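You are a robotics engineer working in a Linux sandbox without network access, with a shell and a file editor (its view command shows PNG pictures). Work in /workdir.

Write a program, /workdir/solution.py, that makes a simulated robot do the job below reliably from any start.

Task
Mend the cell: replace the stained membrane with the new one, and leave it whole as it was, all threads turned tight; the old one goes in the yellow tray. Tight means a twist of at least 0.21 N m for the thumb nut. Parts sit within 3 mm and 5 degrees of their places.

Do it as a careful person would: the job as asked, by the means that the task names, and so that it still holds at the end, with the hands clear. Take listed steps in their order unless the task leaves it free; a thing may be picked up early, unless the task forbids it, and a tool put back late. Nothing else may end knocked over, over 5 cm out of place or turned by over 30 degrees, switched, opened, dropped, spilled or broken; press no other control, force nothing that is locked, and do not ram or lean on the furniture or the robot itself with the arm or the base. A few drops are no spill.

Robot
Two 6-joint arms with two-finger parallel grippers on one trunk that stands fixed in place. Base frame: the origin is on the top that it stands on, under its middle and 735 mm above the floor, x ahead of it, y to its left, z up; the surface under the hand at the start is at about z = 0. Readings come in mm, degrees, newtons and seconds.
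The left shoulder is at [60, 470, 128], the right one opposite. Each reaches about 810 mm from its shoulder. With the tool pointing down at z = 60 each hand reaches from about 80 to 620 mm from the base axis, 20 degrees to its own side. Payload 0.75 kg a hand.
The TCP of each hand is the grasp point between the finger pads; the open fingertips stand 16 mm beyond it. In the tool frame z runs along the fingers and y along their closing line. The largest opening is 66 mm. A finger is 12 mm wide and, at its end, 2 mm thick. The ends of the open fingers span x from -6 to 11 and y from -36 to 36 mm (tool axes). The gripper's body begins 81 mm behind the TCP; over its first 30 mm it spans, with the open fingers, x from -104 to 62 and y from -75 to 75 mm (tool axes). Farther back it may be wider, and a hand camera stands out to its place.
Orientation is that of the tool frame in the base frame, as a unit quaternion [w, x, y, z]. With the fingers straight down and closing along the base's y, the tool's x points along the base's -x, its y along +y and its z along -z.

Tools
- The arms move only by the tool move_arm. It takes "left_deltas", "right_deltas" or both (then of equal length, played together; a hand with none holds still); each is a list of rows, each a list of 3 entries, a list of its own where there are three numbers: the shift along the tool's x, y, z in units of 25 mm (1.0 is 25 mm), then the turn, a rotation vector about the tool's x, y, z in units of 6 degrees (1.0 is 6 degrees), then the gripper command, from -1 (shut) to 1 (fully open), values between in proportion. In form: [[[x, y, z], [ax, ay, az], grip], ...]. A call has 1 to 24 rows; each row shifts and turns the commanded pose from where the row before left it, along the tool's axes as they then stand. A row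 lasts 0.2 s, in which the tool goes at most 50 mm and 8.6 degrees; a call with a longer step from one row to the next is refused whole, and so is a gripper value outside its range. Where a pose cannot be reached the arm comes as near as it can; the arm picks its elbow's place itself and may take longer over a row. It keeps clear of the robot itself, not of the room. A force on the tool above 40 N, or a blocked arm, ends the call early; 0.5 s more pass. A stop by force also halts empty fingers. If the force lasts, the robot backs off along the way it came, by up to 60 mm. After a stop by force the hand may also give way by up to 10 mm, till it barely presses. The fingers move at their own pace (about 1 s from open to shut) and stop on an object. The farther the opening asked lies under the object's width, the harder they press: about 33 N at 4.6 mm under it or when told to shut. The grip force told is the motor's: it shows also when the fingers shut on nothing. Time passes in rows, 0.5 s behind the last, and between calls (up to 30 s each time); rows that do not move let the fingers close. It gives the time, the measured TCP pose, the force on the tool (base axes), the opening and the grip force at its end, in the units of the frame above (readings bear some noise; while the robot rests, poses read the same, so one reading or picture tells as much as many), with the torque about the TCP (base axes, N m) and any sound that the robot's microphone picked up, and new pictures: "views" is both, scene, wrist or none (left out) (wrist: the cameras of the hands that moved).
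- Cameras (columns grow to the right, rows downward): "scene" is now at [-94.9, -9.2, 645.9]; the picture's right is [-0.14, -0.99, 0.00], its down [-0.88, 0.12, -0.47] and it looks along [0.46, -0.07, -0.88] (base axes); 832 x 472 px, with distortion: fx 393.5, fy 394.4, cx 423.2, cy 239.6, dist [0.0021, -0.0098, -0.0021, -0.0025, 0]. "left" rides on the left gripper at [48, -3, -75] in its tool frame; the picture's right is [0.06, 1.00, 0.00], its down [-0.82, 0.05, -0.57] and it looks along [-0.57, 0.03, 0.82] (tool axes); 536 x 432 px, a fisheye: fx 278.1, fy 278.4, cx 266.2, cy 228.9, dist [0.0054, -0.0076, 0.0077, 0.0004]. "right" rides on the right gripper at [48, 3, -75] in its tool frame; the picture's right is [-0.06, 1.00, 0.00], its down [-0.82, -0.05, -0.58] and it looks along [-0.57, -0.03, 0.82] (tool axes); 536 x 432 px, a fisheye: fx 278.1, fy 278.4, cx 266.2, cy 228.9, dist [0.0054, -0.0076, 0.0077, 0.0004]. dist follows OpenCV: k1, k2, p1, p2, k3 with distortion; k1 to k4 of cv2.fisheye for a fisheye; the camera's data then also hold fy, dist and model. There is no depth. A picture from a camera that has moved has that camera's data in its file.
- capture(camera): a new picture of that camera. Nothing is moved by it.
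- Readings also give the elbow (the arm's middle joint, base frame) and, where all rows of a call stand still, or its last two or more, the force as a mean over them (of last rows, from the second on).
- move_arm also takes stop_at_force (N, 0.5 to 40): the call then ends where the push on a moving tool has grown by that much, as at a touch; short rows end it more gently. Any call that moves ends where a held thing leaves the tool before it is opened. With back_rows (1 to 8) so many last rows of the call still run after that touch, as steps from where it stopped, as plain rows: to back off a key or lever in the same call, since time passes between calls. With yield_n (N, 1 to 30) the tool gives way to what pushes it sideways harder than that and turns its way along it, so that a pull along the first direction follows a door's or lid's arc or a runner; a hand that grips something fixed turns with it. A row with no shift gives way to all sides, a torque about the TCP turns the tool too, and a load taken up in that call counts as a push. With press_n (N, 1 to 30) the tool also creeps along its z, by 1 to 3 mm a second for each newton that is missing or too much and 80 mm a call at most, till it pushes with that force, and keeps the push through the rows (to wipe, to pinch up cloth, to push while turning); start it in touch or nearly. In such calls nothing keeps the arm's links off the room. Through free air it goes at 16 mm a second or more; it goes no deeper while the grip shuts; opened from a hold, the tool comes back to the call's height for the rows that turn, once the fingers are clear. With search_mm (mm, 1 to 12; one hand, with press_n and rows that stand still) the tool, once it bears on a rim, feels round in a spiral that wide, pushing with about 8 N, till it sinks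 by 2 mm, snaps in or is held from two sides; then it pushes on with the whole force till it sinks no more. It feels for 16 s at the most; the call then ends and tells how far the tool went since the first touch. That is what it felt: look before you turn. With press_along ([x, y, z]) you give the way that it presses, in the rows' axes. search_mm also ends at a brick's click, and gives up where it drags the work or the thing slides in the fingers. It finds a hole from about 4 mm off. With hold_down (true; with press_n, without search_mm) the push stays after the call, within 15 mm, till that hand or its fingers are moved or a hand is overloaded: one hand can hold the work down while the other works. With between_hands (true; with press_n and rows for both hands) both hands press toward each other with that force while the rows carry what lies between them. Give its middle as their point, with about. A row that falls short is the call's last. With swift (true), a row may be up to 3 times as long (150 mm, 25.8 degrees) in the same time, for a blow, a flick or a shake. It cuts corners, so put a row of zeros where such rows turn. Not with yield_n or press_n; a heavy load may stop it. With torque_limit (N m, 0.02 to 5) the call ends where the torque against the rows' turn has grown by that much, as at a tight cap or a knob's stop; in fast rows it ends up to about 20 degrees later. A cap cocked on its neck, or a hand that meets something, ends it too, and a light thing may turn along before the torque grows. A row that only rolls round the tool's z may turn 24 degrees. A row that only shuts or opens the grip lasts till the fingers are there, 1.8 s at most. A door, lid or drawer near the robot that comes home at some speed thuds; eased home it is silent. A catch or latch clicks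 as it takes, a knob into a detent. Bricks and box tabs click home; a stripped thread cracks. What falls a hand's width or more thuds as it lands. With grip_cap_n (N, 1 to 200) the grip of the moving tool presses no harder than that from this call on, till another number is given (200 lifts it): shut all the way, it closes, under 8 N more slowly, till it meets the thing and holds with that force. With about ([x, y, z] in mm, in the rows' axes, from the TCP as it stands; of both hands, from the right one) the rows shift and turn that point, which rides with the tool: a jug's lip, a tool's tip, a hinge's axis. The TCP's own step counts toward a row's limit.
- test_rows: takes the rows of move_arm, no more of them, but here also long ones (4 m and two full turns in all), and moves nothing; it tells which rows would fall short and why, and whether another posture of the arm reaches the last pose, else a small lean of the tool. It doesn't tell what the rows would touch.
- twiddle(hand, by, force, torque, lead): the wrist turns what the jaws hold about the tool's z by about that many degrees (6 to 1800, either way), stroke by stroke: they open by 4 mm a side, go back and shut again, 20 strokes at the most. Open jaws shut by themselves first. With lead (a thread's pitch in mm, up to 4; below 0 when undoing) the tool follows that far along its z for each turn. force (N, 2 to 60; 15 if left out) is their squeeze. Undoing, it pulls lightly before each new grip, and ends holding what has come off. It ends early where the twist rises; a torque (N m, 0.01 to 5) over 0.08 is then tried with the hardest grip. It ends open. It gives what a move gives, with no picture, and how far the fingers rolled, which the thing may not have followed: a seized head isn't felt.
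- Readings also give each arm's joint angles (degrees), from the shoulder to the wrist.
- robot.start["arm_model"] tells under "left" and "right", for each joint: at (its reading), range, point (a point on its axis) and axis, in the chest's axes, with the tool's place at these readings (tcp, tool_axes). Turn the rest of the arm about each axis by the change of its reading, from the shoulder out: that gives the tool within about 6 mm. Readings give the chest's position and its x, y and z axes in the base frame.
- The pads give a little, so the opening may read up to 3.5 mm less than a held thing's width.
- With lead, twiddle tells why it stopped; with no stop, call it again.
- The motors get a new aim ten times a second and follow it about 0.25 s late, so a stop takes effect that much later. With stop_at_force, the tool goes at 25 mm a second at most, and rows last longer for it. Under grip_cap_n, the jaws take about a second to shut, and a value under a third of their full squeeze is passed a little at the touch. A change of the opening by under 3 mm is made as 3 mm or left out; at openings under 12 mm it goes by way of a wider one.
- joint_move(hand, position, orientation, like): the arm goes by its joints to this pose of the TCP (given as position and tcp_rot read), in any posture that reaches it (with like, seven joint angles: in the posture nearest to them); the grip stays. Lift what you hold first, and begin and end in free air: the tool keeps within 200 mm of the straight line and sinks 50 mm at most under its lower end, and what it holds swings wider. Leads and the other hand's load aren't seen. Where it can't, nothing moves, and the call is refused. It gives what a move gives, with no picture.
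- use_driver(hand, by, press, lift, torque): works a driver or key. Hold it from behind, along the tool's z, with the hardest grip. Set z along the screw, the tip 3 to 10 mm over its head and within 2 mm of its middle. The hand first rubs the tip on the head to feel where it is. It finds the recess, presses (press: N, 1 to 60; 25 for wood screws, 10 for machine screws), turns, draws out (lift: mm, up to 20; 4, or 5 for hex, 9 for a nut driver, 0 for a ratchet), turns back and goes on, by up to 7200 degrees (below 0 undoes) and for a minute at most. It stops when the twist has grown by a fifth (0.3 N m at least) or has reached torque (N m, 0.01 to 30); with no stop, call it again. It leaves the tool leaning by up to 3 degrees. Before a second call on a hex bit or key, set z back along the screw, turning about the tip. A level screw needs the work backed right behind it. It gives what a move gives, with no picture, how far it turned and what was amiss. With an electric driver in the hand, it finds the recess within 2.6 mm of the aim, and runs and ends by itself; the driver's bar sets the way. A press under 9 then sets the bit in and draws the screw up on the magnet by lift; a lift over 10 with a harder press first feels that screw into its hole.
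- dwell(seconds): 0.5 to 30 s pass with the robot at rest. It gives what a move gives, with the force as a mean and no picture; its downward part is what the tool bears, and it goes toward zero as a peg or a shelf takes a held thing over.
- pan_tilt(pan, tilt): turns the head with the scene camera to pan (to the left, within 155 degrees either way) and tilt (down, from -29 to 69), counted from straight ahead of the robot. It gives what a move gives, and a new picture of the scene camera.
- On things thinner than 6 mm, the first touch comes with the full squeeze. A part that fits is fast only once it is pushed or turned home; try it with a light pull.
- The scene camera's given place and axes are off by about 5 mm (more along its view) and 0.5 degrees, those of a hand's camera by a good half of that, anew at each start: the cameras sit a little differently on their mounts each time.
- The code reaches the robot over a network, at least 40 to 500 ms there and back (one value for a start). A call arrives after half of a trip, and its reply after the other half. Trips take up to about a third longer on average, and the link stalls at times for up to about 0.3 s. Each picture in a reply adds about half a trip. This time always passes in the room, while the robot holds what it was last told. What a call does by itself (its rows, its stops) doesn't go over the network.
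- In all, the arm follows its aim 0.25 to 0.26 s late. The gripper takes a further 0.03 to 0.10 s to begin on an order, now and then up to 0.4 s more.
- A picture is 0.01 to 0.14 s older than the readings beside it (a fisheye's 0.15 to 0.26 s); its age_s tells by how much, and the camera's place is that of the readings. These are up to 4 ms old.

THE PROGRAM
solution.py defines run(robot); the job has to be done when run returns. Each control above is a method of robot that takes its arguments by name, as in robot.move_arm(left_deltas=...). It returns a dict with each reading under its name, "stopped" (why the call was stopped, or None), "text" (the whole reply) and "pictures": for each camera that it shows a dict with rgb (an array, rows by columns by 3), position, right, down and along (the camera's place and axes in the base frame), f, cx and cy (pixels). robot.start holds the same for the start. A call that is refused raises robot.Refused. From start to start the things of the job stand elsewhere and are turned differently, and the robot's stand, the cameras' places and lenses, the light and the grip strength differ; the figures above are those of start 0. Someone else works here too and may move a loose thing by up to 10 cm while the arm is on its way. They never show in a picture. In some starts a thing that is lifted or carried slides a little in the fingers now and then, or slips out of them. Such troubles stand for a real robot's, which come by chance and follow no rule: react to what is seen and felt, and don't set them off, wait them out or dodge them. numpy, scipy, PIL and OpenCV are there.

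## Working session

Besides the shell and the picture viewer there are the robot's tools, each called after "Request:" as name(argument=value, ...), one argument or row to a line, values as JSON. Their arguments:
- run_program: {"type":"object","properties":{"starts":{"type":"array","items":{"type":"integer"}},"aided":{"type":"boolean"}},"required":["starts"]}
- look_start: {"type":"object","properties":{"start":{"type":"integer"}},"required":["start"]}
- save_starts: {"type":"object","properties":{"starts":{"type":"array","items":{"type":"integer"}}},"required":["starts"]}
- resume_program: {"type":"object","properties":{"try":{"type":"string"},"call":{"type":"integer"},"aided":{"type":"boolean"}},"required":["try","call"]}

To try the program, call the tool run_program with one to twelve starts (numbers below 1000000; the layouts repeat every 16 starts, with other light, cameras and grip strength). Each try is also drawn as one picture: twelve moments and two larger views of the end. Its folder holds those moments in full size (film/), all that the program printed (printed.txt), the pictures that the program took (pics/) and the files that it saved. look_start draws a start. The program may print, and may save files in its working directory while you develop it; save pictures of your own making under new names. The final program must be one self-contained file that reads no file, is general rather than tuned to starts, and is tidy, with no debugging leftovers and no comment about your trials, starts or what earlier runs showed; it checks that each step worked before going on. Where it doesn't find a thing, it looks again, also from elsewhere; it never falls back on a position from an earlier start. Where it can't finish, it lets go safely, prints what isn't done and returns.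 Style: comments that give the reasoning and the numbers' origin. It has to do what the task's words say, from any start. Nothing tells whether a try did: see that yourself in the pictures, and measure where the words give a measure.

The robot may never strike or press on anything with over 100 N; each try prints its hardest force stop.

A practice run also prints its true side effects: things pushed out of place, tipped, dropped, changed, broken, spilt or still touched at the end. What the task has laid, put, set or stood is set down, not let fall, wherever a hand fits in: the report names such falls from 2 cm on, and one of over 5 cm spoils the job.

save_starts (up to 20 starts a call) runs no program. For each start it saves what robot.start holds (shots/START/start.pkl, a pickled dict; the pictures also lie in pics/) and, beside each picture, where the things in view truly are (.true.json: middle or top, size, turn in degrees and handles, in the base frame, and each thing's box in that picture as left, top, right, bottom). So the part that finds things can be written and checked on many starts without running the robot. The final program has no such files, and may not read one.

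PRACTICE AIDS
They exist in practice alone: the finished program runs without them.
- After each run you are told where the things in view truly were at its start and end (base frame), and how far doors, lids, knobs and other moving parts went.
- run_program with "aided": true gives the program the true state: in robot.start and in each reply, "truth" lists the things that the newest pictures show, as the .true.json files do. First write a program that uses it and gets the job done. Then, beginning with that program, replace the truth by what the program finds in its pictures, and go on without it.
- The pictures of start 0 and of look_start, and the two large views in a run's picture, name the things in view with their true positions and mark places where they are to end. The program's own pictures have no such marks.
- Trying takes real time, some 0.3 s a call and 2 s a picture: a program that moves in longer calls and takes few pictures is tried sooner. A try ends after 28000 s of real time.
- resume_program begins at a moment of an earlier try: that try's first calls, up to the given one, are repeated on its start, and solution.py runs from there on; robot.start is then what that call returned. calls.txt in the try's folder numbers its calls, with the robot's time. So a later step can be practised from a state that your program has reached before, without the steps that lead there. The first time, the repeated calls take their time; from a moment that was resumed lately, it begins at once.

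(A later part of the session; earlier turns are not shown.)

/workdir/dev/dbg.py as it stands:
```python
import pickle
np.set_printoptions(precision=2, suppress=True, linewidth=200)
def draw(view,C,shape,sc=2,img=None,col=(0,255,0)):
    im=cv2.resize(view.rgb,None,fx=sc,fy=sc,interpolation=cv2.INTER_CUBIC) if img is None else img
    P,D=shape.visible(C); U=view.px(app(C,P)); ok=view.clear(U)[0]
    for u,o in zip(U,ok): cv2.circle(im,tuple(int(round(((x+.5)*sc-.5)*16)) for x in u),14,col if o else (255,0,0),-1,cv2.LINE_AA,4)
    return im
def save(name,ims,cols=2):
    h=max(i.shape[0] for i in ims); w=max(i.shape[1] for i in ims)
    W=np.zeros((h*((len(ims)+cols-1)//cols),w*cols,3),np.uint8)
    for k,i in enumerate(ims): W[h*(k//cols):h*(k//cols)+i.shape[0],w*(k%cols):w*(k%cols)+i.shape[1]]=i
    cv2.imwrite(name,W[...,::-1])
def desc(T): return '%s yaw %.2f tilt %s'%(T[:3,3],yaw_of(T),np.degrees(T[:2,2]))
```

```bash
cd /workdir; ls; ls src dev; wc -l src/*.py; cat dev/build.sh
```

```text
dev
pics
runs
shots
solution.py
src
src_013
src_015
start0
dev:
ba.py
base0.py
build.sh
cal0.pkl
cal15.pkl
cal5.pkl
ck.py
dbg.py
fsets.pkl
harness.py
job_collect.py
kin0.py
lib.py
lint.py
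mont.py
rect.py
t1.py
t10.py
t11.py
t12.py
t13.py
t14.py
t15.py
t16.py
t17.py
t18.py
t19.py
t2.py
t20.py
t21.py
t22.py
t23.py
t24.py
t25.py
t26.py
t3.py
t30.py
t31.py
t32.py
t33.py
t34.py
t35.py
t36.py
t4.py
t5.py
t6.py
t7.py
t8.py
t9.py
tw.py
vis0.py
x1.py
x2.py
x3.py
x4.py
x5.py

src:
00_head.py
10_geom.py
20_vision.py
30_things.py
35_table.py
40_arm.py
50_job.py
    9 src/00_head.py
   79 src/10_geom.py
  245 src/20_vision.py
  216 src/30_things.py
   85 src/35_table.py
  317 src/40_arm.py
  790 src/50_job.py
 1741 total
#!/bin/bash
# usage: build.sh [resume ck path or -] [extra files]
cd /workdir; r=${1:--}; shift
{ cat src/*.py dev/dbg.py; if [ "$r" = - ]; then echo "RESUME=None"; else echo "RESUME='$r'"; fi; cat dev/harness.py "$@"; } > solution.py
python3 -c "exec(open('solution.py').read())" && echo built
```

```bash
cd /workdir; cat src/00_head.py src/10_geom.py src/40_arm.py
```

```text
from collections import namedtuple
from contextlib import suppress
from functools import partial

import cv2
import numpy as np
from scipy.spatial.transform import Rotation


# ---------------------------------------------------------------- geometry

def pose(R=None, p=(0, 0, 0)):
    T = np.eye(4)
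    T[:3, 3] = p
    if R is not None:
        T[:3, :3] = R
    return T


def shift(x=0.0, y=0.0, z=0.0):
    return pose(None, (x, y, z))


def inv(T):
    return pose(T[:3, :3].T, -T[:3, :3].T @ T[:3, 3])


def app(T, P):
    return np.asarray(P, float) @ T[:3, :3].T + T[:3, 3]


def rot(v):
    return Rotation.from_rotvec(v).as_matrix()


def rotvec(R):
    return Rotation.from_matrix(R[:3, :3]).as_rotvec()


def turn(axis, degrees):
    return pose(rot(np.eye(3)['xyz'.index(axis)] * np.radians(degrees)))


def flat(x, y, z, yaw):
    """A level pose."""
    return shift(x, y, z) @ turn('z', yaw)


def yaw_of(T):
    return np.degrees(np.arctan2(T[1, 0], T[0, 0]))


def levelled(T, z):
    return flat(T[0, 3], T[1, 3], z, yaw_of(T))


def turned_like(T, other):
    return T @ turn('z', yaw_of(other) - yaw_of(T))


def tilt_of(T):
    return np.degrees(np.arccos(np.clip(T[2, 2], -1, 1)))


def nudge(T, x):
    """T after a small shift x[:3] and turn x[3:] in its own axes."""
    return T @ pose(rot(x[3:]), x[:3])


def gap(A, B):
    """The nudge that takes A to B."""
    D = inv(A) @ B
    return np.r_[D[:3, 3], rotvec(D)]


def spread(xy, z, tilt, yaw):
    """Standard deviations of a pose, from mm and degrees."""
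    return np.r_[xy, xy, z, np.radians([tilt, tilt, yaw])]


def orthonormal(R):
    u, _, vt = np.linalg.svd(np.asarray(R, float))
    return u @ vt


DOWN = turn('x', 180)  # takes a level frame to a tool that points down


# ---------------------------------------------------------------- arms

JOINTS = [0, 1, 3, 4, 5, 6]  # the third of the seven listed joints is a dummy
TIP = 15.5                   # the fingertips' ends beyond the TCP
TIP_X = 3.0                  # their middle along the tool's x (they span -1 to 7)
REACH = 560                  # from the shoulder, with the tool upright and the elbow still well bent
FRICTION = np.radians([0.4, 0.9, -0.9, 0.4, 0.4, 0.5])  # each joint sticks within this of its aim


def finger_points(opening, side):
    """Tool-frame ends of a fingertip's three outline edges (end, back, belly), as its camera sees them."""
    P = np.array([[7.14, -0.18, 15.4], [-1.11, -0.24, 15.27], [8.76, 1.96, 14.75],
                  [11.54, 7.37, 1.43], [-14.79, 3.54, -22.44]])
    P[:, 1] = side * (P[:, 1] + opening / 2)
    return P


def finger_shape(opening):
    shape = Shape()
    for side in (-1, 1):
        a, b, c, d, e = finger_points(opening, side)
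        shape.line(0.85 * a + 0.15 * b, 0.15 * a + 0.85 * b, 0.9)
        shape.line(0.85 * c + 0.15 * d, d, 1.5)
        shape.line(0.95 * b + 0.05 * e, e, 4.5)
    return shape


class Trouble(Exception):
    """A step did not work."""


class Chain:
    """An arm's kinematics, from the arm_model of the start."""

    def __init__(self, model, chest):
        self.q0 = np.radians(model['at'])[JOINTS]
        self.limits = np.radians(model['range'])[JOINTS]
        self.axes = np.array(model['axis'], float)[JOINTS]
        self.axes /= np.linalg.norm(self.axes, axis=1)[:, None]
        self.points = app(chest, model['point'])[JOINTS]
        self.axes = self.axes @ chest[:3, :3].T
        self.T0 = chest @ pose(orthonormal(np.array(model['tool_axes']).T), model['tcp'])

    def forward(self, q):
        """The tool's pose, its Jacobian and the joints' places."""
        M, axes, points = np.eye(4), [], []
        for R, axis, point in zip(rot(self.axes * (q - self.q0)[:, None]), self.axes, self.points):
            axes.append(M[:3, :3] @ axis)
            points.append(app(M, point))
            M = M @ pose(R, point - R @ point)
        T, axes, points = M @ self.T0, np.array(axes), np.array(points)
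        return T, np.vstack([np.cross(axes, T[:3, 3] - points).T, axes.T]), points

    def inverse(self, T, q):
        for _ in range(40):
            F, J, _ = self.forward(q)
            error = np.r_[T[:3, 3] - F[:3, 3], rotvec(T[:3, :3] @ F[:3, :3].T)]
            step = np.linalg.lstsq(J, error, rcond=1e-6)[0]
            q = q + step * min(1, 0.4 / (np.abs(step).max() + 1e-12))
            if np.abs(step).max() < 1e-5:
                break
        return q


class Calibration:
    """A Kalman filter over what the readings leave out, and over the cell's place.

    For each arm: 6 joint zeros, the sag of shoulder and elbow, a shift of the whole arm and a
    turn of the camera on its mount. Then the cell's x, y and yaw.
    """
    PER_ARM = 14

    def __init__(self):
        arm = np.r_[np.radians([1.5, 2.5, 2.5, 3, 3, 2, 1, 1.5]), 3, 3, 3, np.radians([0.25] * 3)]
        self.x = np.zeros(2 * self.PER_ARM + 3)
        self.cov = np.diag(np.r_[arm, arm, 8, 8, 1.5] ** 2)

    def cell(self, x=None):
        cx, cy, yaw = (self.x if x is None else x)[-3:]
        return flat(cx, cy, 0, yaw)

    def jacobian(self, predict):
        C = predict(self.x)
        return C, np.stack([gap(C, predict(self.x + e * 1e-5)) * 1e5 for e in np.eye(len(self.x))], 1)

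    def update(self, J, prior, change, posterior):
        """Takes in that a pose with this Jacobian and prior covariance was found to differ by change."""
        gain = self.cov @ J.T @ np.linalg.inv(prior)
        self.x = self.x + gain @ change
        self.cov = self.cov - gain @ (prior - posterior) @ gain.T


class Arm:
    """One arm, moved in true base coordinates."""
    MOST_TRIM = spread(6, 14, 2, 2)

    def __init__(self, robot, side, calibration):
        self.robot, self.side, self.cal = robot, side, calibration
        self.sign = 1 if side == 'left' else -1
        self.own = slice(0, Calibration.PER_ARM) if side == 'left' else slice(Calibration.PER_ARM, -3)
        start = robot.start
        self.chain = Chain(start['arm_model'][side], pose(np.array(start['chest axes']).T, start['chest position']))
        self.shoulder = self.chain.points[1]
        self.read(start)
        self.command = self.reading
        self.grip = 1.0
        self.mounted = False
        self.held, self.hold = None, None  # the thing in the fingers, and its pose in the tool's frame
        self.trim = np.array([0, 0, 3.0, 0, 0, 0])  # added to each aim, against the sag
        self.mount = inv(self.reading) @ View(start['pictures'][side]).T
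        # The readings' error about the TCP is some millimetres only, which ties the joint zeros together.
        _, J = self.cal.jacobian(self.where)
        prior = J[:3] @ self.cal.cov @ J[:3].T
        self.cal.update(J[:3], prior, np.zeros(3), np.linalg.inv(np.linalg.inv(prior) + np.eye(3) / 6 ** 2))

    def read(self, reply):
        w, x, y, z = reply[self.side + '_tcp_rot']
        self.reply = reply
        self.reading = pose(Rotation.from_quat([x, y, z, w]).as_matrix(), reply[self.side + '_position'])
        self.q = self.chain.inverse(self.reading, np.radians(reply[self.side + '_joint angles'])[JOINTS])
        self.opening = reply[self.side + '_opening']
        self.force = np.array(reply[self.side + '_ft_force'])
        self.moment = np.array(reply[self.side + '_moment'])
        return reply

    # ---- between readings and the true pose

    def true_pose(self, q, x):
        x = x[self.own]
        reach = np.linalg.norm((self.chain.forward(q)[2] - self.shoulder)[:, :2], axis=1)
        sag = np.array([0, x[6] * reach[4] / 500, x[7] * (reach[4] - reach[2]) / 300, 0, 0, 0])
        return shift(*x[8:11]) @ self.chain.forward(q + x[:6] + sag)[0]

    def where(self, x=None):
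        return self.true_pose(self.q, self.cal.x if x is None else x)

    def camera(self, x=None):
        """The camera's pose in the tool's frame; the turn is about the fingertips, which are seen."""
        x = (self.cal.x if x is None else x)[self.own]
        return shift(z=TIP) @ pose(rot(x[11:14])) @ shift(z=-TIP) @ self.mount

    def aim(self, T):
        """The command that brings the tool to the true pose T."""
        T = pose(rot(self.trim[3:]) @ T[:3, :3], T[:3, 3] + self.trim[:3])
        goal = self.chain.inverse(T, self.q)
        q = goal
        for _ in range(3):
            q = q + goal - self.chain.inverse(self.true_pose(q, self.cal.x), goal)
        return self.chain.forward(q)[0]

    def distance(self, T):
        return np.linalg.norm(T[:2, 3] - self.shoulder[:2])

    def facing(self, T):
        """T, or T turned half round: whichever has its x, the camera's side, towards this arm."""
        way = (self.shoulder[:2] - T[:2, 3]) / self.distance(T) + [0, self.sign]
        return T if T[:2, 0] @ way >= 0 else T @ turn('z', 180)

    def links(self):
        """Corners of boxes round the upper arm, the forearm and the hand with its load."""
        joints = self.chain.forward(self.q)[2]
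        cube = block(90, 90, -45, 45)
        hand = app(self.where(), np.vstack([block(210, 160, -200, -60), block(150, 80, 0, 30)]))
        return [np.vstack([joints[a] + cube, joints[b] + cube]) for a, b in ((1, 2), (2, 4))] + [hand]

    def held_pose(self):
        return self.where() @ self.hold

    def placing(self, T):
        """The tool's pose that has the held thing at T."""
        return T @ inv(self.hold)

    # ---- motion

    def play(self, poses, **options):
        """Commands these poses, one a row. Returns why it stopped, or None."""
        for first in range(0, len(poses), 24):
            rows = []
            for T in poses[first:first + 24]:
                step = gap(self.command, T)
                rows.append([list(step[:3] / 25), list(np.degrees(step[3:]) / 6), self.grip])
                self.command = T
            stopped = self.read(self.robot.move_arm(**{self.side + '_deltas': rows}, **options))['stopped']
            if stopped:
                self.command = self.reading
                if 'torque' not in stopped:
                    raise Trouble(stopped)
                return stopped

    @staticmethod
    def between(A, B, step):
        d = gap(A, B)
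        n = int(np.ceil(max(1e-6, np.linalg.norm(d[:3]) / step, np.degrees(np.linalg.norm(d[3:])) / 7)))
        return [nudge(A, d * (k + 1) / n) for k in range(n)]

    def past_friction(self, goal, before):
        """The command that makes each joint that comes from before stop at the goal, not short of it."""
        q = self.chain.inverse(goal, self.q)
        way = q - self.chain.inverse(before, self.q)
        return self.chain.forward(q + 0.85 * np.abs(FRICTION) * np.clip(way / np.radians(0.6), -1, 1))[0]

    def go(self, *stations, step=30, rest=0):
        """Straight through these true poses."""
        poses, before = [self.command], self.reading
        for T in stations:
            goal = self.aim(T)
            poses += self.between(poses[-1], self.past_friction(goal, before @ self.sag()), step)
            before = goal @ inv(self.sag())
        self.play(poses[1:] + poses[-1:] * rest)

    def sag(self):
        """From the pose as read to the command that would hold it there, in the tool's frame."""
        return inv(self.reading) @ pose(rot(self.trim[3:]) @ self.reading[:3, :3], self.reading[:3, 3] + self.trim[:3])

    def roll_at(self):
        """The last joint's angle about the tool's z."""
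        return np.degrees(self.q[5]) * np.sign(self.chain.axes[5] @ self.chain.T0[:3, 2])

    def roll(self, degrees, step=23, rise=0.0, rest=0, **options):
        """Rolls the wrist; above 0 is clockwise from above."""
        n = max(1, int(np.ceil(abs(degrees) / step)))
        poses = [shift(z=rise * k / n) @ self.command @ turn('z', degrees * k / n) for k in range(1, n + 1)]
        return self.play(poses + poses[-1:] * rest, **options)

    def roll_to(self, angle, **options):
        return self.roll(angle - self.roll_at(), **options)

    def rise(self, mm):
        """Moves the command straight up. Returns how far the tool has followed."""
        z = self.where()[2, 3]
        self.play(self.between(self.command, shift(z=mm) @ self.command, 10))
        return self.where()[2, 3] - z

    def wiggle(self, centre, size):
        """A dying swing of the aim, which leaves each joint in the middle of its friction."""
        q = self.chain.inverse(centre, self.q)
        swings = np.linspace(size, 0.7, 9) * (-1.0) ** np.arange(9)
        return [self.chain.forward(q + a * FRICTION)[0] for a in np.r_[swings, -0.35, 0]]

    def error(self, T):
        """The shift and turn, in base axes, from where the tool is to T."""
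        now = self.where()
        return np.r_[T[:3, 3] - now[:3, 3], rotvec(T[:3, :3] @ now[:3, :3].T)]

    def settle(self, T, across=1.0, along=1.5, tries=6):
        """Goes to T and corrects until the readings agree, sideways and in height. Tells whether they do."""
        trim = self.trim
        for k in range(tries):
            self.shake_to(T)
            error = self.error(T)
            # A turn counts by what it comes to at a plate's holes.
            if np.hypot(*error[:2]) + STUD_U * abs(error[5]) < across and abs(error[2]) < along:
                return True
            self.correct(error * (0.9 if k == 0 else 0.55))
        if np.abs(error[:3]).max() > 4:  # it is held up, which says nothing about the sag
            self.trim = trim
        return False

    def correct(self, error):
        self.trim = np.clip(self.trim + error, -self.MOST_TRIM, self.MOST_TRIM)

    def shake_to(self, T, size=1.4):
        """Goes to T once, as near as what the tool touches lets it."""
        goal = self.aim(T)
        self.play(self.between(self.command, goal, 10) + self.wiggle(goal, size))

    def set_jaws(self, opening):
        """For the moves to come."""
        self.grip = float(np.clip(opening / 33 - 1, -1, 1))

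    def jaws(self, opening):
        self.set_jaws(opening)
        self.play([self.command] * 2)

    def grips(self, thing):
        return -3.5 < self.opening - thing.width < 0.6  # the pads give by up to 3.5 mm

    # ---- sight

    def eye(self):
        return self.where() @ self.camera()

    def picture(self):
        view = View(self.robot.capture(camera=self.side)['pictures'][self.side])
        rows, cols = np.indices((view.h, view.w))
        view.blind = np.hypot(cols - view.c[0], rows - view.c[1]) > 285  # the fisheye's rim
        for side in (-1, 1):
            a, b, c, d, e = finger_points(self.opening, side)
            outline = [a, c, c + 2 * (d - c), [14, side * 120, -20], [-20, side * 120, -70], b + 2.2 * (e - b), b]
            view.blind |= view.cover(app(inv(self.camera()), outline))
        return view

    def find_mount(self):
        """Places the camera by the fingertips in its picture."""
        view = View(self.robot.capture(camera=self.side)['pictures'][self.side])
        found = fit(view, finger_shape(self.opening), inv(self.mount), np.diag(spread(3, 3, 0.25, 0.25) ** 2))
        if found.quality > 0.7:
            self.mount = inv(found.C)
        return found.quality > 0.7

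    def look(self, view, shape, T, doubt, near=None, least=0.4):
        """The true pose of a thing believed at T, or None. T may be a function of the filter's state."""
        place = T if callable(T) else lambda x: T
        C0, J = self.cal.jacobian(lambda x: inv(self.where(x) @ self.camera(x)) @ place(x))
        # What the filter's model leaves over is about 0.3 mm and 0.1 degrees.
        prior = J @ self.cal.cov @ J.T + np.diag(doubt ** 2 + spread(0.3, 0.3, 0.1, 0.1) ** 2)
        start = C0 if np.diag(prior)[:3].max() < 0.7 ** 2 else None
        if near is not None:
            start = search(view, shape, inv(self.eye()) @ near, np.diag(spread(1.5, 3, 2, 1) ** 2))
        found = fit(view, shape, C0, prior, start)
        change = gap(C0, found.C)
        if found.quality < least or found.count < 10 or change @ np.linalg.solve(prior, change) > 40:
            return None
        self.cal.update(J, prior, change, found.cov)
        return self.eye() @ found.C
```

```bash
cd /workdir; cat src/50_job.py | sed -n 1,420p
```

```text
# ---------------------------------------------------------------- the job

CLEAR = 114         # fingertips and what they hold travel at this height, over the nuts (102)
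PITCH = 1.25        # of the studs' M8 thread
ROLL = 165          # the wrist rolls 175 degrees either way
TIGHT = 0.21        # N m, as the task asks
TWIST = 0.32        # aimed at, as the reading is rough; the fingers slip on the knurl from about 0.4
TRAY_FLOOR = 4
REST_TOP = 18
SCENE_DOUBT = spread(2, 1, 0.5, 2)  # of a pose from the sweep


class Job:
    def __init__(self, robot):
        self.robot, self.cal = robot, Calibration()
        self.arms = [Arm(robot, side, self.cal) for side in ('left', 'right')]
        self.old = plate('stained membrane', 48, 6, (0.93, 0.83, 0.63), (88, 40))
        self.new = plate('new membrane', 48, 6, (1.05, 1.05, 1.05))
        self.covers = [plate('seal frame', 50, 6, (1.0, 0.39, 0.31), (76, 32)),
                       plate('feed spacer', 52, 7, (0.27, 0.48, 0.94), (76, 32)),
                       plate('cover block', 54, 16, (0.95, 0.92, 0.8)),
                       plate('clamp plate', 56, 8, (0.85, 0.86, 0.87))]
        self.nuts = [nut('first thumb nut', STUD_U), nut('second thumb nut', -STUD_U)]
        self.tray = tray()
        self.stack = [self.old] + self.covers   # the plates on the cell, from the bottom up
        self.screwed = list(self.nuts)          # the nuts on their studs
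        self.rest = None                        # where the new membrane's rest is
        self.table = Table()
        self.places = {}                        # spots kept free: name -> (thing, pose)
        self.scene_fix = np.eye(4)
        self.dark = None                        # the pixels that are dark in the first picture of the scene
        self.at_work, self.knows_cell = None, []
        self.astray = None                      # the thing that is not where it was last seen

    def steps(self):
        """Each can be begun again after trouble."""
        steps = [('find the cell, the tray and the new membrane', self.survey)]
        steps += [('take off the ' + n.name, partial(self.nut_off, n)) for n in self.nuts]
        pile = self.covers[::-1]
        steps += [('take off the ' + p.name, partial(self.plate_off, p, below)) for p, below in zip(pile, [None] + pile)]
        steps += [('lay the stained membrane in the tray', self.scrap)]
        steps += [('put on the ' + p.name, partial(self.plate_on, p)) for p in [self.new] + self.covers]
        steps += [('screw on the ' + n.name, partial(self.nut_on, n)) for n in self.nuts]
        steps += [('tighten the ' + n.name, partial(self.tighten, n)) for n in self.nuts]
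        steps += [('see that the stained membrane is still in the tray', self.scrap)]
        return steps + [('take the hands away', self.clear)]

    # ---- getting about

    def nearest(self, T):
        return min(self.arms, key=lambda arm: arm.distance(T))

    def arm_for(self, source, goal):
        """The arm to take up a thing that is to go to the goal: the one nearer to that, if it reaches."""
        arm = self.nearest(goal)
        return arm if arm.distance(source) < REACH else self.nearest(source)

    def above(self, arm, T):
        """The tool pose T, raised so far that the hand clears everything on the table."""
        under = TIP if arm.held is None else max(TIP, app(arm.hold, arm.held.corners())[:, 2].max())
        return shift(z=max(0, CLEAR + under - T[2, 3])) @ T

    def travel(self, arm, T, rest=3):
        """To the tool pose T, over everything on the table."""
        if self.at_work not in (None, arm):
            self.park(self.at_work)
        self.at_work = arm
        if abs(arm.roll_at()) > 140:  # from here the short way round may cross the wrist's stop
            arm.go(self.above(arm, arm.where()))
            arm.roll_to(0)
        stations = [T]
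        if np.linalg.norm(T[:2, 3] - arm.where()[:2, 3]) > 25:
            a, b = self.above(arm, arm.where()), self.above(arm, T)
            way = b[:2, 3] - a[:2, 3]
            closest = a[:2, 3] + np.clip(-a[:2, 3] @ way / (way @ way), 0, 1) * way
            stations = [a, b, T]
            if np.linalg.norm(closest) < 110:  # round the camera's mast
                stations.insert(1, pose(b[:3, :3], (130, closest[1], b[2, 3])))
        arm.go(*stations, rest=rest)
        if rest and arm.error(T)[2] < -12:
            raise Trouble('the %s hand is held up on its way down' % arm.side)

    def park(self, arm):
        """To its own side, where it hides nothing from the scene camera."""
        self.at_work = arm
        self.travel(arm, flat(200, arm.sign * 330, 270, arm.sign * 110) @ DOWN, rest=0)
        self.at_work = None

    def clear(self):
        if self.at_work:
            self.park(self.at_work)

    # ---- looking

    def scene(self):
        return View(self.robot.capture(camera='scene')['pictures']['scene'])

    def seek(self, thing, heights, least):
        """Looks for a thing all over the table, ahead and then to both sides."""
        for pan in [0] if thing.round else [0, 25, -25]:
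            view = View(self.robot.pan_tilt(pan=pan, tilt=69)['pictures']['scene'])
            if thing.round:  # a nut is so small that only a new dark spot can be trusted
                view.blind = self.dark
            found = spot(view, self.scene_fix @ view.T, thing, heights, (200, 0), 420, SCENE_DOUBT)
            score, T, z = self.best(thing, found)
            if score > least:
                break
        if pan:
            self.robot.pan_tilt(pan=0, tilt=69)
        if score <= least:
            raise Trouble('the %s is not to be seen' % thing.name)
        thing.T = levelled(turned_like(T, thing.T) if thing.round else T, z)

    def best(self, thing, found):
        """The first of these finds that is not another thing of much the same colour."""
        alike = [t for t in self.lying() + self.screwed
                 if t is not thing and t.T is not None and thing.likeness(t.tone) > 0.1]
        near = [25, 25, 20] if thing.round else [15, 15, 8]  # plates may lie on one another
        for score, T, z in found:
            top = app(T, [0, 0, thing.height])
            if not any((np.abs(app(t.T, [0, 0, t.height]) - top) < near).all() for t in alike):
                return score, T, z
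        return 0, None, 0

    def survey(self):
        for arm in self.arms:
            self.park(arm)
        self.scene_fix, cell = np.eye(4), whole_cell(self.stack)
        self.seek(cell, [0], 0.38)
        self.find_tray()
        self.seek(self.new, [REST_TOP], 0.25)
        self.rest = levelled(self.new.T, 0)
        view = self.scene()
        self.dark = cv2.dilate(np.uint8(self.nuts[0].likeness(view.tone(view.img)) > 0.3), np.ones((7, 7))) > 0
        if not self.knows_cell:
            self.cal.x[-3:] = cell.T[0, 3], cell.T[1, 3], yaw_of(cell.T)
        links = self.links()
        for arm in self.arms:
            if any(arm is self.nearest(self.stud(n)) for n in self.nuts):
                self.learn_cell(arm)
        # The scene camera is off by up to 15 mm, but much alike for all things.
        self.scene_fix = shift(*(self.cal.cell() - cell.T)[:3, 3])
        self.tray.T, self.new.T, self.rest = (self.scene_fix @ T for T in (self.tray.T, self.new.T, self.rest))
        for n in self.nuts:
            n.T = self.stud(n) @ shift(z=self.height())
        self.table.update(view, self.scene_fix @ view.T, self.low_things() + self.high_things(), links)
        self.plan_places()

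    def stud(self, nut):
        return self.cal.cell() @ shift(nut.u)

    def height(self):
        return SEAT + sum(p.height for p in self.stack)

    def look_at_cell(self, arm, view, doubt=np.zeros(6)):
        return arm.look(view, cell_shape(self.stack, [n.u for n in self.screwed]), self.cal.cell, doubt)

    def learn_cell(self, arm):
        """Looks at the cell from several sides, which tells its place and this arm's errors."""
        arm.set_jaws(66)
        good = 0
        for u, v, z, yaw in 2 * ((40, 0, 185, 0), (70, 0, 135, 0), (40, 40, 135, 30), (40, -30, 150, -30), (15, 0, 135, 0)):
            self.travel(arm, arm.facing(self.cal.cell()) @ flat(u, arm.sign * v, z, arm.sign * yaw) @ DOWN)
            arm.mounted = arm.mounted or arm.find_mount()
            good += self.look_at_cell(arm, arm.picture()) is not None
            if good >= 5 and arm.mounted:
                self.knows_cell.append(arm)
                return
        raise Trouble('the %s hand does not make out the cell' % arm.side)

    def lying(self):
        away = self.stack + self.screwed + [arm.held for arm in self.arms] + [self.astray]
        return [t for t in [self.tray, self.old, self.new] + self.covers + self.nuts if t not in away]

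    def low_things(self, but=None):
        """The corners of what the gripper's body passes over; it stays 98 mm above the table."""
        cell = self.cal.cell()
        fixed = [(self.rest, 110, 70, REST_TOP), (cell, 160, 69, 29), (cell, 206, 24, 6), (cell, LENGTH, 56, 85),
                 (np.eye(4), 100, 100, 20)]  # the last is the foot of the camera's mast
        loose = [app(t.T, t.corners()) for t in self.lying() if t is not but]
        return loose + [app(T, block(a, b, 0, top)) for T, a, b, top in fixed]

    def high_things(self):
        """The studs with their nuts, and the mast."""
        return [app(self.cal.cell(), block(LENGTH, 2 * NUT_R, 0, 102)), block(60, 60, 0, 102)]

    def links(self):
        return [P for arm in self.arms for P in arm.links()]

    def free_spot(self, thing, arms, near, **options):
        kept = [app(T, P) for other, T in self.places.values() if other is not thing for P in Table.needs(other, 14)]
        return self.table.room(thing, arms, near, self.low_things(thing), self.high_things(), kept, **options)

    def plan_places(self):
        """Keeps spots free: one that both arms reach, one for the pile and one for each nut."""
        cell, self.places = self.cal.cell(), {}
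        wanted = [('between', self.new, self.arms, cell)]
        if all(self.arm_for(a, b).distance(b) < REACH for a, b in ((cell, self.tray.T), (self.new.T, cell))):
            wanted = []
        wanted += [('pile', self.covers[-1], [self.nearest(cell)], cell)]
        wanted += [(n.name, n, [self.nearest(self.stud(n))], self.stud(n)) for n in self.nuts]
        for name, thing, arms, near in wanted:
            T = self.free_spot(thing, arms, near)
            if T is not None:
                self.places[name] = thing, T

    def room(self, name, thing, arms):
        """The spot kept under this name if it is still free, else the nearest that is."""
        view = self.scene()
        self.table.update(view, self.scene_fix @ view.T, self.low_things() + self.high_things(), self.links())
        T = self.free_spot(thing, arms, self.places.pop(name, (thing, self.cal.cell()))[1])
        if T is None:
            raise Trouble('there is no room for the ' + thing.name)
        self.places[name] = thing, T
        return T

    def tops(self, thing, T, margin=0):
        """The heights of what the thing could lie on at T, or within the margin of it."""
        cell = self.cal.cell()
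        tops = [(self.tray.T, TRAY_FLOOR), (self.rest, REST_TOP), (cell, self.height()), (cell, STUD_TOP)]
        tops += [(t.T, t.T[2, 3] + t.height) for t in self.lying() if t not in (thing, self.tray) and t.flat]
        heights = {z for S, z in tops if (np.abs((inv(S) @ T)[:2, 3]) - margin < [85, 45]).all()}
        return heights if TRAY_FLOOR in heights and not margin else heights | {0}

    def lay(self, thing, T):
        """Takes in that a thing is at T; flat on the table or on a known thing, if it is that near."""
        z = min(self.tops(thing, T), key=lambda z: abs(z - T[2, 3]))
        thing.flat = abs(z - T[2, 3]) < 5 and tilt_of(T) < 4
        thing.T = levelled(T, z) if thing.flat else T

    def find(self, arm, thing, view):
        """Finds a thing that should lie flat about under the hand camera, or on the table near by."""
        found = spot(view, arm.eye(), thing, {thing.T[2, 3], 0}, thing.T[:2, 3], 130, spread(3, 3, 2, 3))
        score, T, z = self.best(thing, found)
        if score < 0.25:
            return False
        if thing.round:  # it stays turned as suits the hand
            T = turned_like(T, thing.T)
        T = arm.look(view, thing.shape, levelled(T, z), spread(10, 0.3, 0.3, 5), near=T)
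        if T is not None:
            thing.T = levelled(T, z)
        return T is not None

    def look_again(self, arm, thing, view):
        """Whether the thing still lies where it did; takes its place more exactly."""
        T = arm.look(view, thing.shape, thing.T, spread(2.5, 0.3, 0.3, 2) if thing.flat else spread(3, 3, 4, 3))
        if T is None or thing.match(view, inv(arm.eye()) @ T) < 0.3:
            return False
        if thing.flat:
            thing.T = levelled(T, thing.T[2, 3])
        else:
            self.lay(thing, T)
        return True

    def seen_at(self, arm, thing, T, doubt):
        """The thing's pose if it is to be seen at about T, else None."""
        view = arm.picture()
        seen = arm.look(view, thing.shape, T, doubt)
        return seen if seen is not None and thing.match(view, inv(arm.eye()) @ seen) > 0.3 else None

    def measure(self, arm):
        """Takes the pose of the held thing in the fingers. Returns the picture with the thing masked out."""
        view, thing = arm.picture(), arm.held
        for scale in (1, 4):
            # The jaws fix it across them, so it can only shift along x and z and turn about y.
            doubt = np.r_[1.5 * scale, 0.7, 1.2 * scale, np.radians([1, 1.5 * scale, 0.7])]
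            found = fit(view, thing.shape, inv(arm.camera()) @ arm.hold, np.diag(doubt ** 2))
            if found.quality > 0.4 and thing.match(view, found.C) > 0.3:
                arm.hold = arm.camera() @ found.C
                view.blind |= thing.hides(view, found.C)
                return view
        raise Trouble('the %s is not to be seen in the fingers' % thing.name)

    # ---- taking and putting

    @staticmethod
    def grip_pose(arm, thing, T):
        if thing.round:
            return arm.facing(T) @ shift(z=NUT_HEAD + TIP) @ DOWN
        # The tips stay above whatever the plate lies on, also on the low side of one that leans.
        return arm.facing(T) @ shift(GRIP_U, 0, max(1.5, thing.height - 10, 7 * abs(T[2, 1])) + TIP) @ DOWN

    def shut_on(self, arm, thing):
        """Grips the thing from just above it."""
        G = self.grip_pose(arm, thing, thing.T)
        arm.go(G @ shift(z=-3), step=8)
        arm.settle(G, across=2.0, along=0.7, tries=7)
        if np.abs(arm.error(G)[:3]).max() > (2.5 if thing.flat else 5):
            raise Trouble('the fingers do not get down beside the ' + thing.name)
        arm.jaws(0)
        if not arm.grips(thing):
            raise Trouble('the fingers have missed the ' + thing.name)
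        arm.held, arm.hold = thing, inv(G) @ arm.facing(thing.T)
        arm.hold[[0, 2], 3] = (inv(arm.where()) @ thing.T)[[0, 2], 3]

    def hover(self, arm, thing):
        """Finds the thing with the hand's camera, from above where it was."""
        G = shift(z=70) @ self.grip_pose(arm, thing, thing.T)
        if arm.held:  # from the side, or the load would hide it
            G = min((G @ shift(-25, v) for v in (-90, 90)), key=lambda T: abs(T[0, 3] - 230))
        else:
            arm.set_jaws(min(thing.width + 14, 66))
        self.travel(arm, self.above(arm, G))
        arm.mounted = arm.mounted or arm.find_mount()
        find = self.find if thing.flat else self.look_again
        if not find(arm, thing, self.measure(arm) if arm.held else arm.picture()):
            self.astray = thing
            raise Trouble('the %s is not where it was' % thing.name)

    def cramped(self, arm, thing):
        """Whether a thing that has come to lie elsewhere than it was put leaves no room for the hand."""
        if thing.T[2, 3] != 0 or any(np.hypot(*gap(T, thing.T)[:2]) < 8 for _, T in self.places.values()):
            return False
        T = self.free_spot(thing, [arm], thing.T, fussy=False)
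        if T is not None and thing.round and not thing.tip % 180:  # it can be taken from any side
            thing.T = turned_like(thing.T, T)
        return T is not None and np.abs(gap(T, thing.T) * [1, 1, 1, 0, 0, 30]).max() > 3

    def drag(self, arm, thing):
        """Draws the thing to a free spot with the fingertips pressed on its top, on either side of its hole."""
        T = self.free_spot(thing, [arm], thing.T)
        top = 2 * NUT_R - 3 if thing.tip % 180 else thing.height
        arm.set_jaws(14 if thing.round else 24)
        G = arm.facing(thing.T) @ shift(0 if thing.round else STUD_U, 0, top + TIP) @ DOWN
        self.travel(arm, shift(z=15) @ G)
        arm.settle(shift(z=6) @ G, across=2, along=2, tries=3)
        G = shift(z=-6) @ G  # which presses with about 6 N
        arm.go(G, T @ inv(thing.T) @ G, step=4, rest=3)
        arm.go(shift(z=30) @ arm.where(), step=8)
        thing.T = T

    def take_from_table(self, arm, thing):
        self.hover(arm, thing)
        if self.cramped(arm, thing):
            self.drag(arm, thing)
            self.hover(arm, thing)
        for above in (50, 20):
            self.travel(arm, self.grip_pose(arm, thing, thing.T) @ shift(z=-above))
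            if not self.look_again(arm, thing, arm.picture()):
                raise Trouble('the %s has been moved' % thing.name)
        self.shut_on(arm, thing)
        arm.go(shift(z=35) @ arm.where(), step=10, rest=2)

    def take_from_cell(self, arm, thing):
        arm.set_jaws(thing.width + 14)
        for u, z in ((60, 135), (GRIP_U + 10, 125)):
            self.travel(arm, arm.facing(self.cal.cell()) @ shift(u, 0, z) @ DOWN)
            seen = self.look_at_cell(arm, arm.picture())
        if seen is None:
            raise Trouble('the cell does not look as it should')
        thing.T, thing.flat = self.cal.cell() @ shift(z=self.height() - thing.height), True
        self.shut_on(arm, thing)
        self.stack.remove(thing)
        arm.go(shift(z=CLEAR - thing.T[2, 3]) @ self.grip_pose(arm, thing, thing.T), step=6, rest=2)

    def fetch(self, thing, goal=None):
        """Returns an arm that holds the thing and reaches the goal."""
        arm = next((arm for arm in self.arms if arm.held is thing), None)
        if arm is None:
            if thing in self.screwed:
                take, source = self.unscrew, self.stud(thing)
            elif thing in self.stack:
                take, source = self.take_from_cell, self.cal.cell()
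            else:
                take, source = self.take_from_table, thing.T
            arm = self.arm_for(source, source if goal is None else goal)
            if arm not in self.knows_cell and arm.distance(self.cal.cell()) < REACH:
                self.learn_cell(arm)
            take(arm, thing)
            self.measure(arm)
        if goal is not None and arm is not self.nearest(goal) and (thing.round or arm.distance(goal) >= REACH):
            self.put(arm, self.room('between', thing, self.arms))
            return self.fetch(thing, goal)
        return arm

    def lower(self, arm, T):
        """Lowers the held thing until it rests at about T. A hard push would make it slide."""
        for beyond in (1, 3.5, 6):
            arm.shake_to(arm.placing(shift(z=-beyond) @ T))
            if arm.held_pose()[2, 3] < T[2, 3] + 0.7 + 0.65 * beyond:  # the height may be read 3 mm off
                return
        raise Trouble('the %s does not come to rest at its place' % arm.held.name)

    def release(self, arm, T):
        thing = arm.held
        thing.T, thing.flat = levelled(arm.held_pose(), T[2, 3]), True
        # The arm's push is taken back first, or the fingers would sink as they open.
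        arm.play(arm.between(arm.command, arm.aim(arm.where()), 10))
        arm.jaws(thing.width + 10)
        arm.held = None

    def put(self, arm, T):
        """Sets the held thing down at T."""
        thing, T = arm.held, arm.facing(T)
        self.travel(arm, arm.placing(shift(z=35) @ T))
        self.measure(arm)
        arm.go(arm.placing(shift(z=9) @ T), step=8)
        arm.settle(arm.placing(shift(z=6) @ T), across=2, along=2, tries=3)
        self.lower(arm, T)
        self.release(arm, T)
        arm.go(shift(z=40) @ arm.where(), step=10, rest=3)
        if not self.look_again(arm, thing, arm.picture()):
            raise Trouble('the %s does not lie as it was put' % thing.name)

    # ---- the plates

    def plate_off(self, thing, below):
        """The plates are piled up, so that they come to hand in the order in which they go back."""
        arm = self.fetch(thing)
        if below and arm.distance(below.T) < REACH + 20:
            self.hover(arm, below)
            self.put(arm, below.T @ shift(z=below.height))
        else:
            self.put(arm, self.room('pile', thing, [arm]))

    def find_tray(self):
        self.clear()
        self.seek(self.tray, [0], 0.3)

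    def in_tray(self):
```

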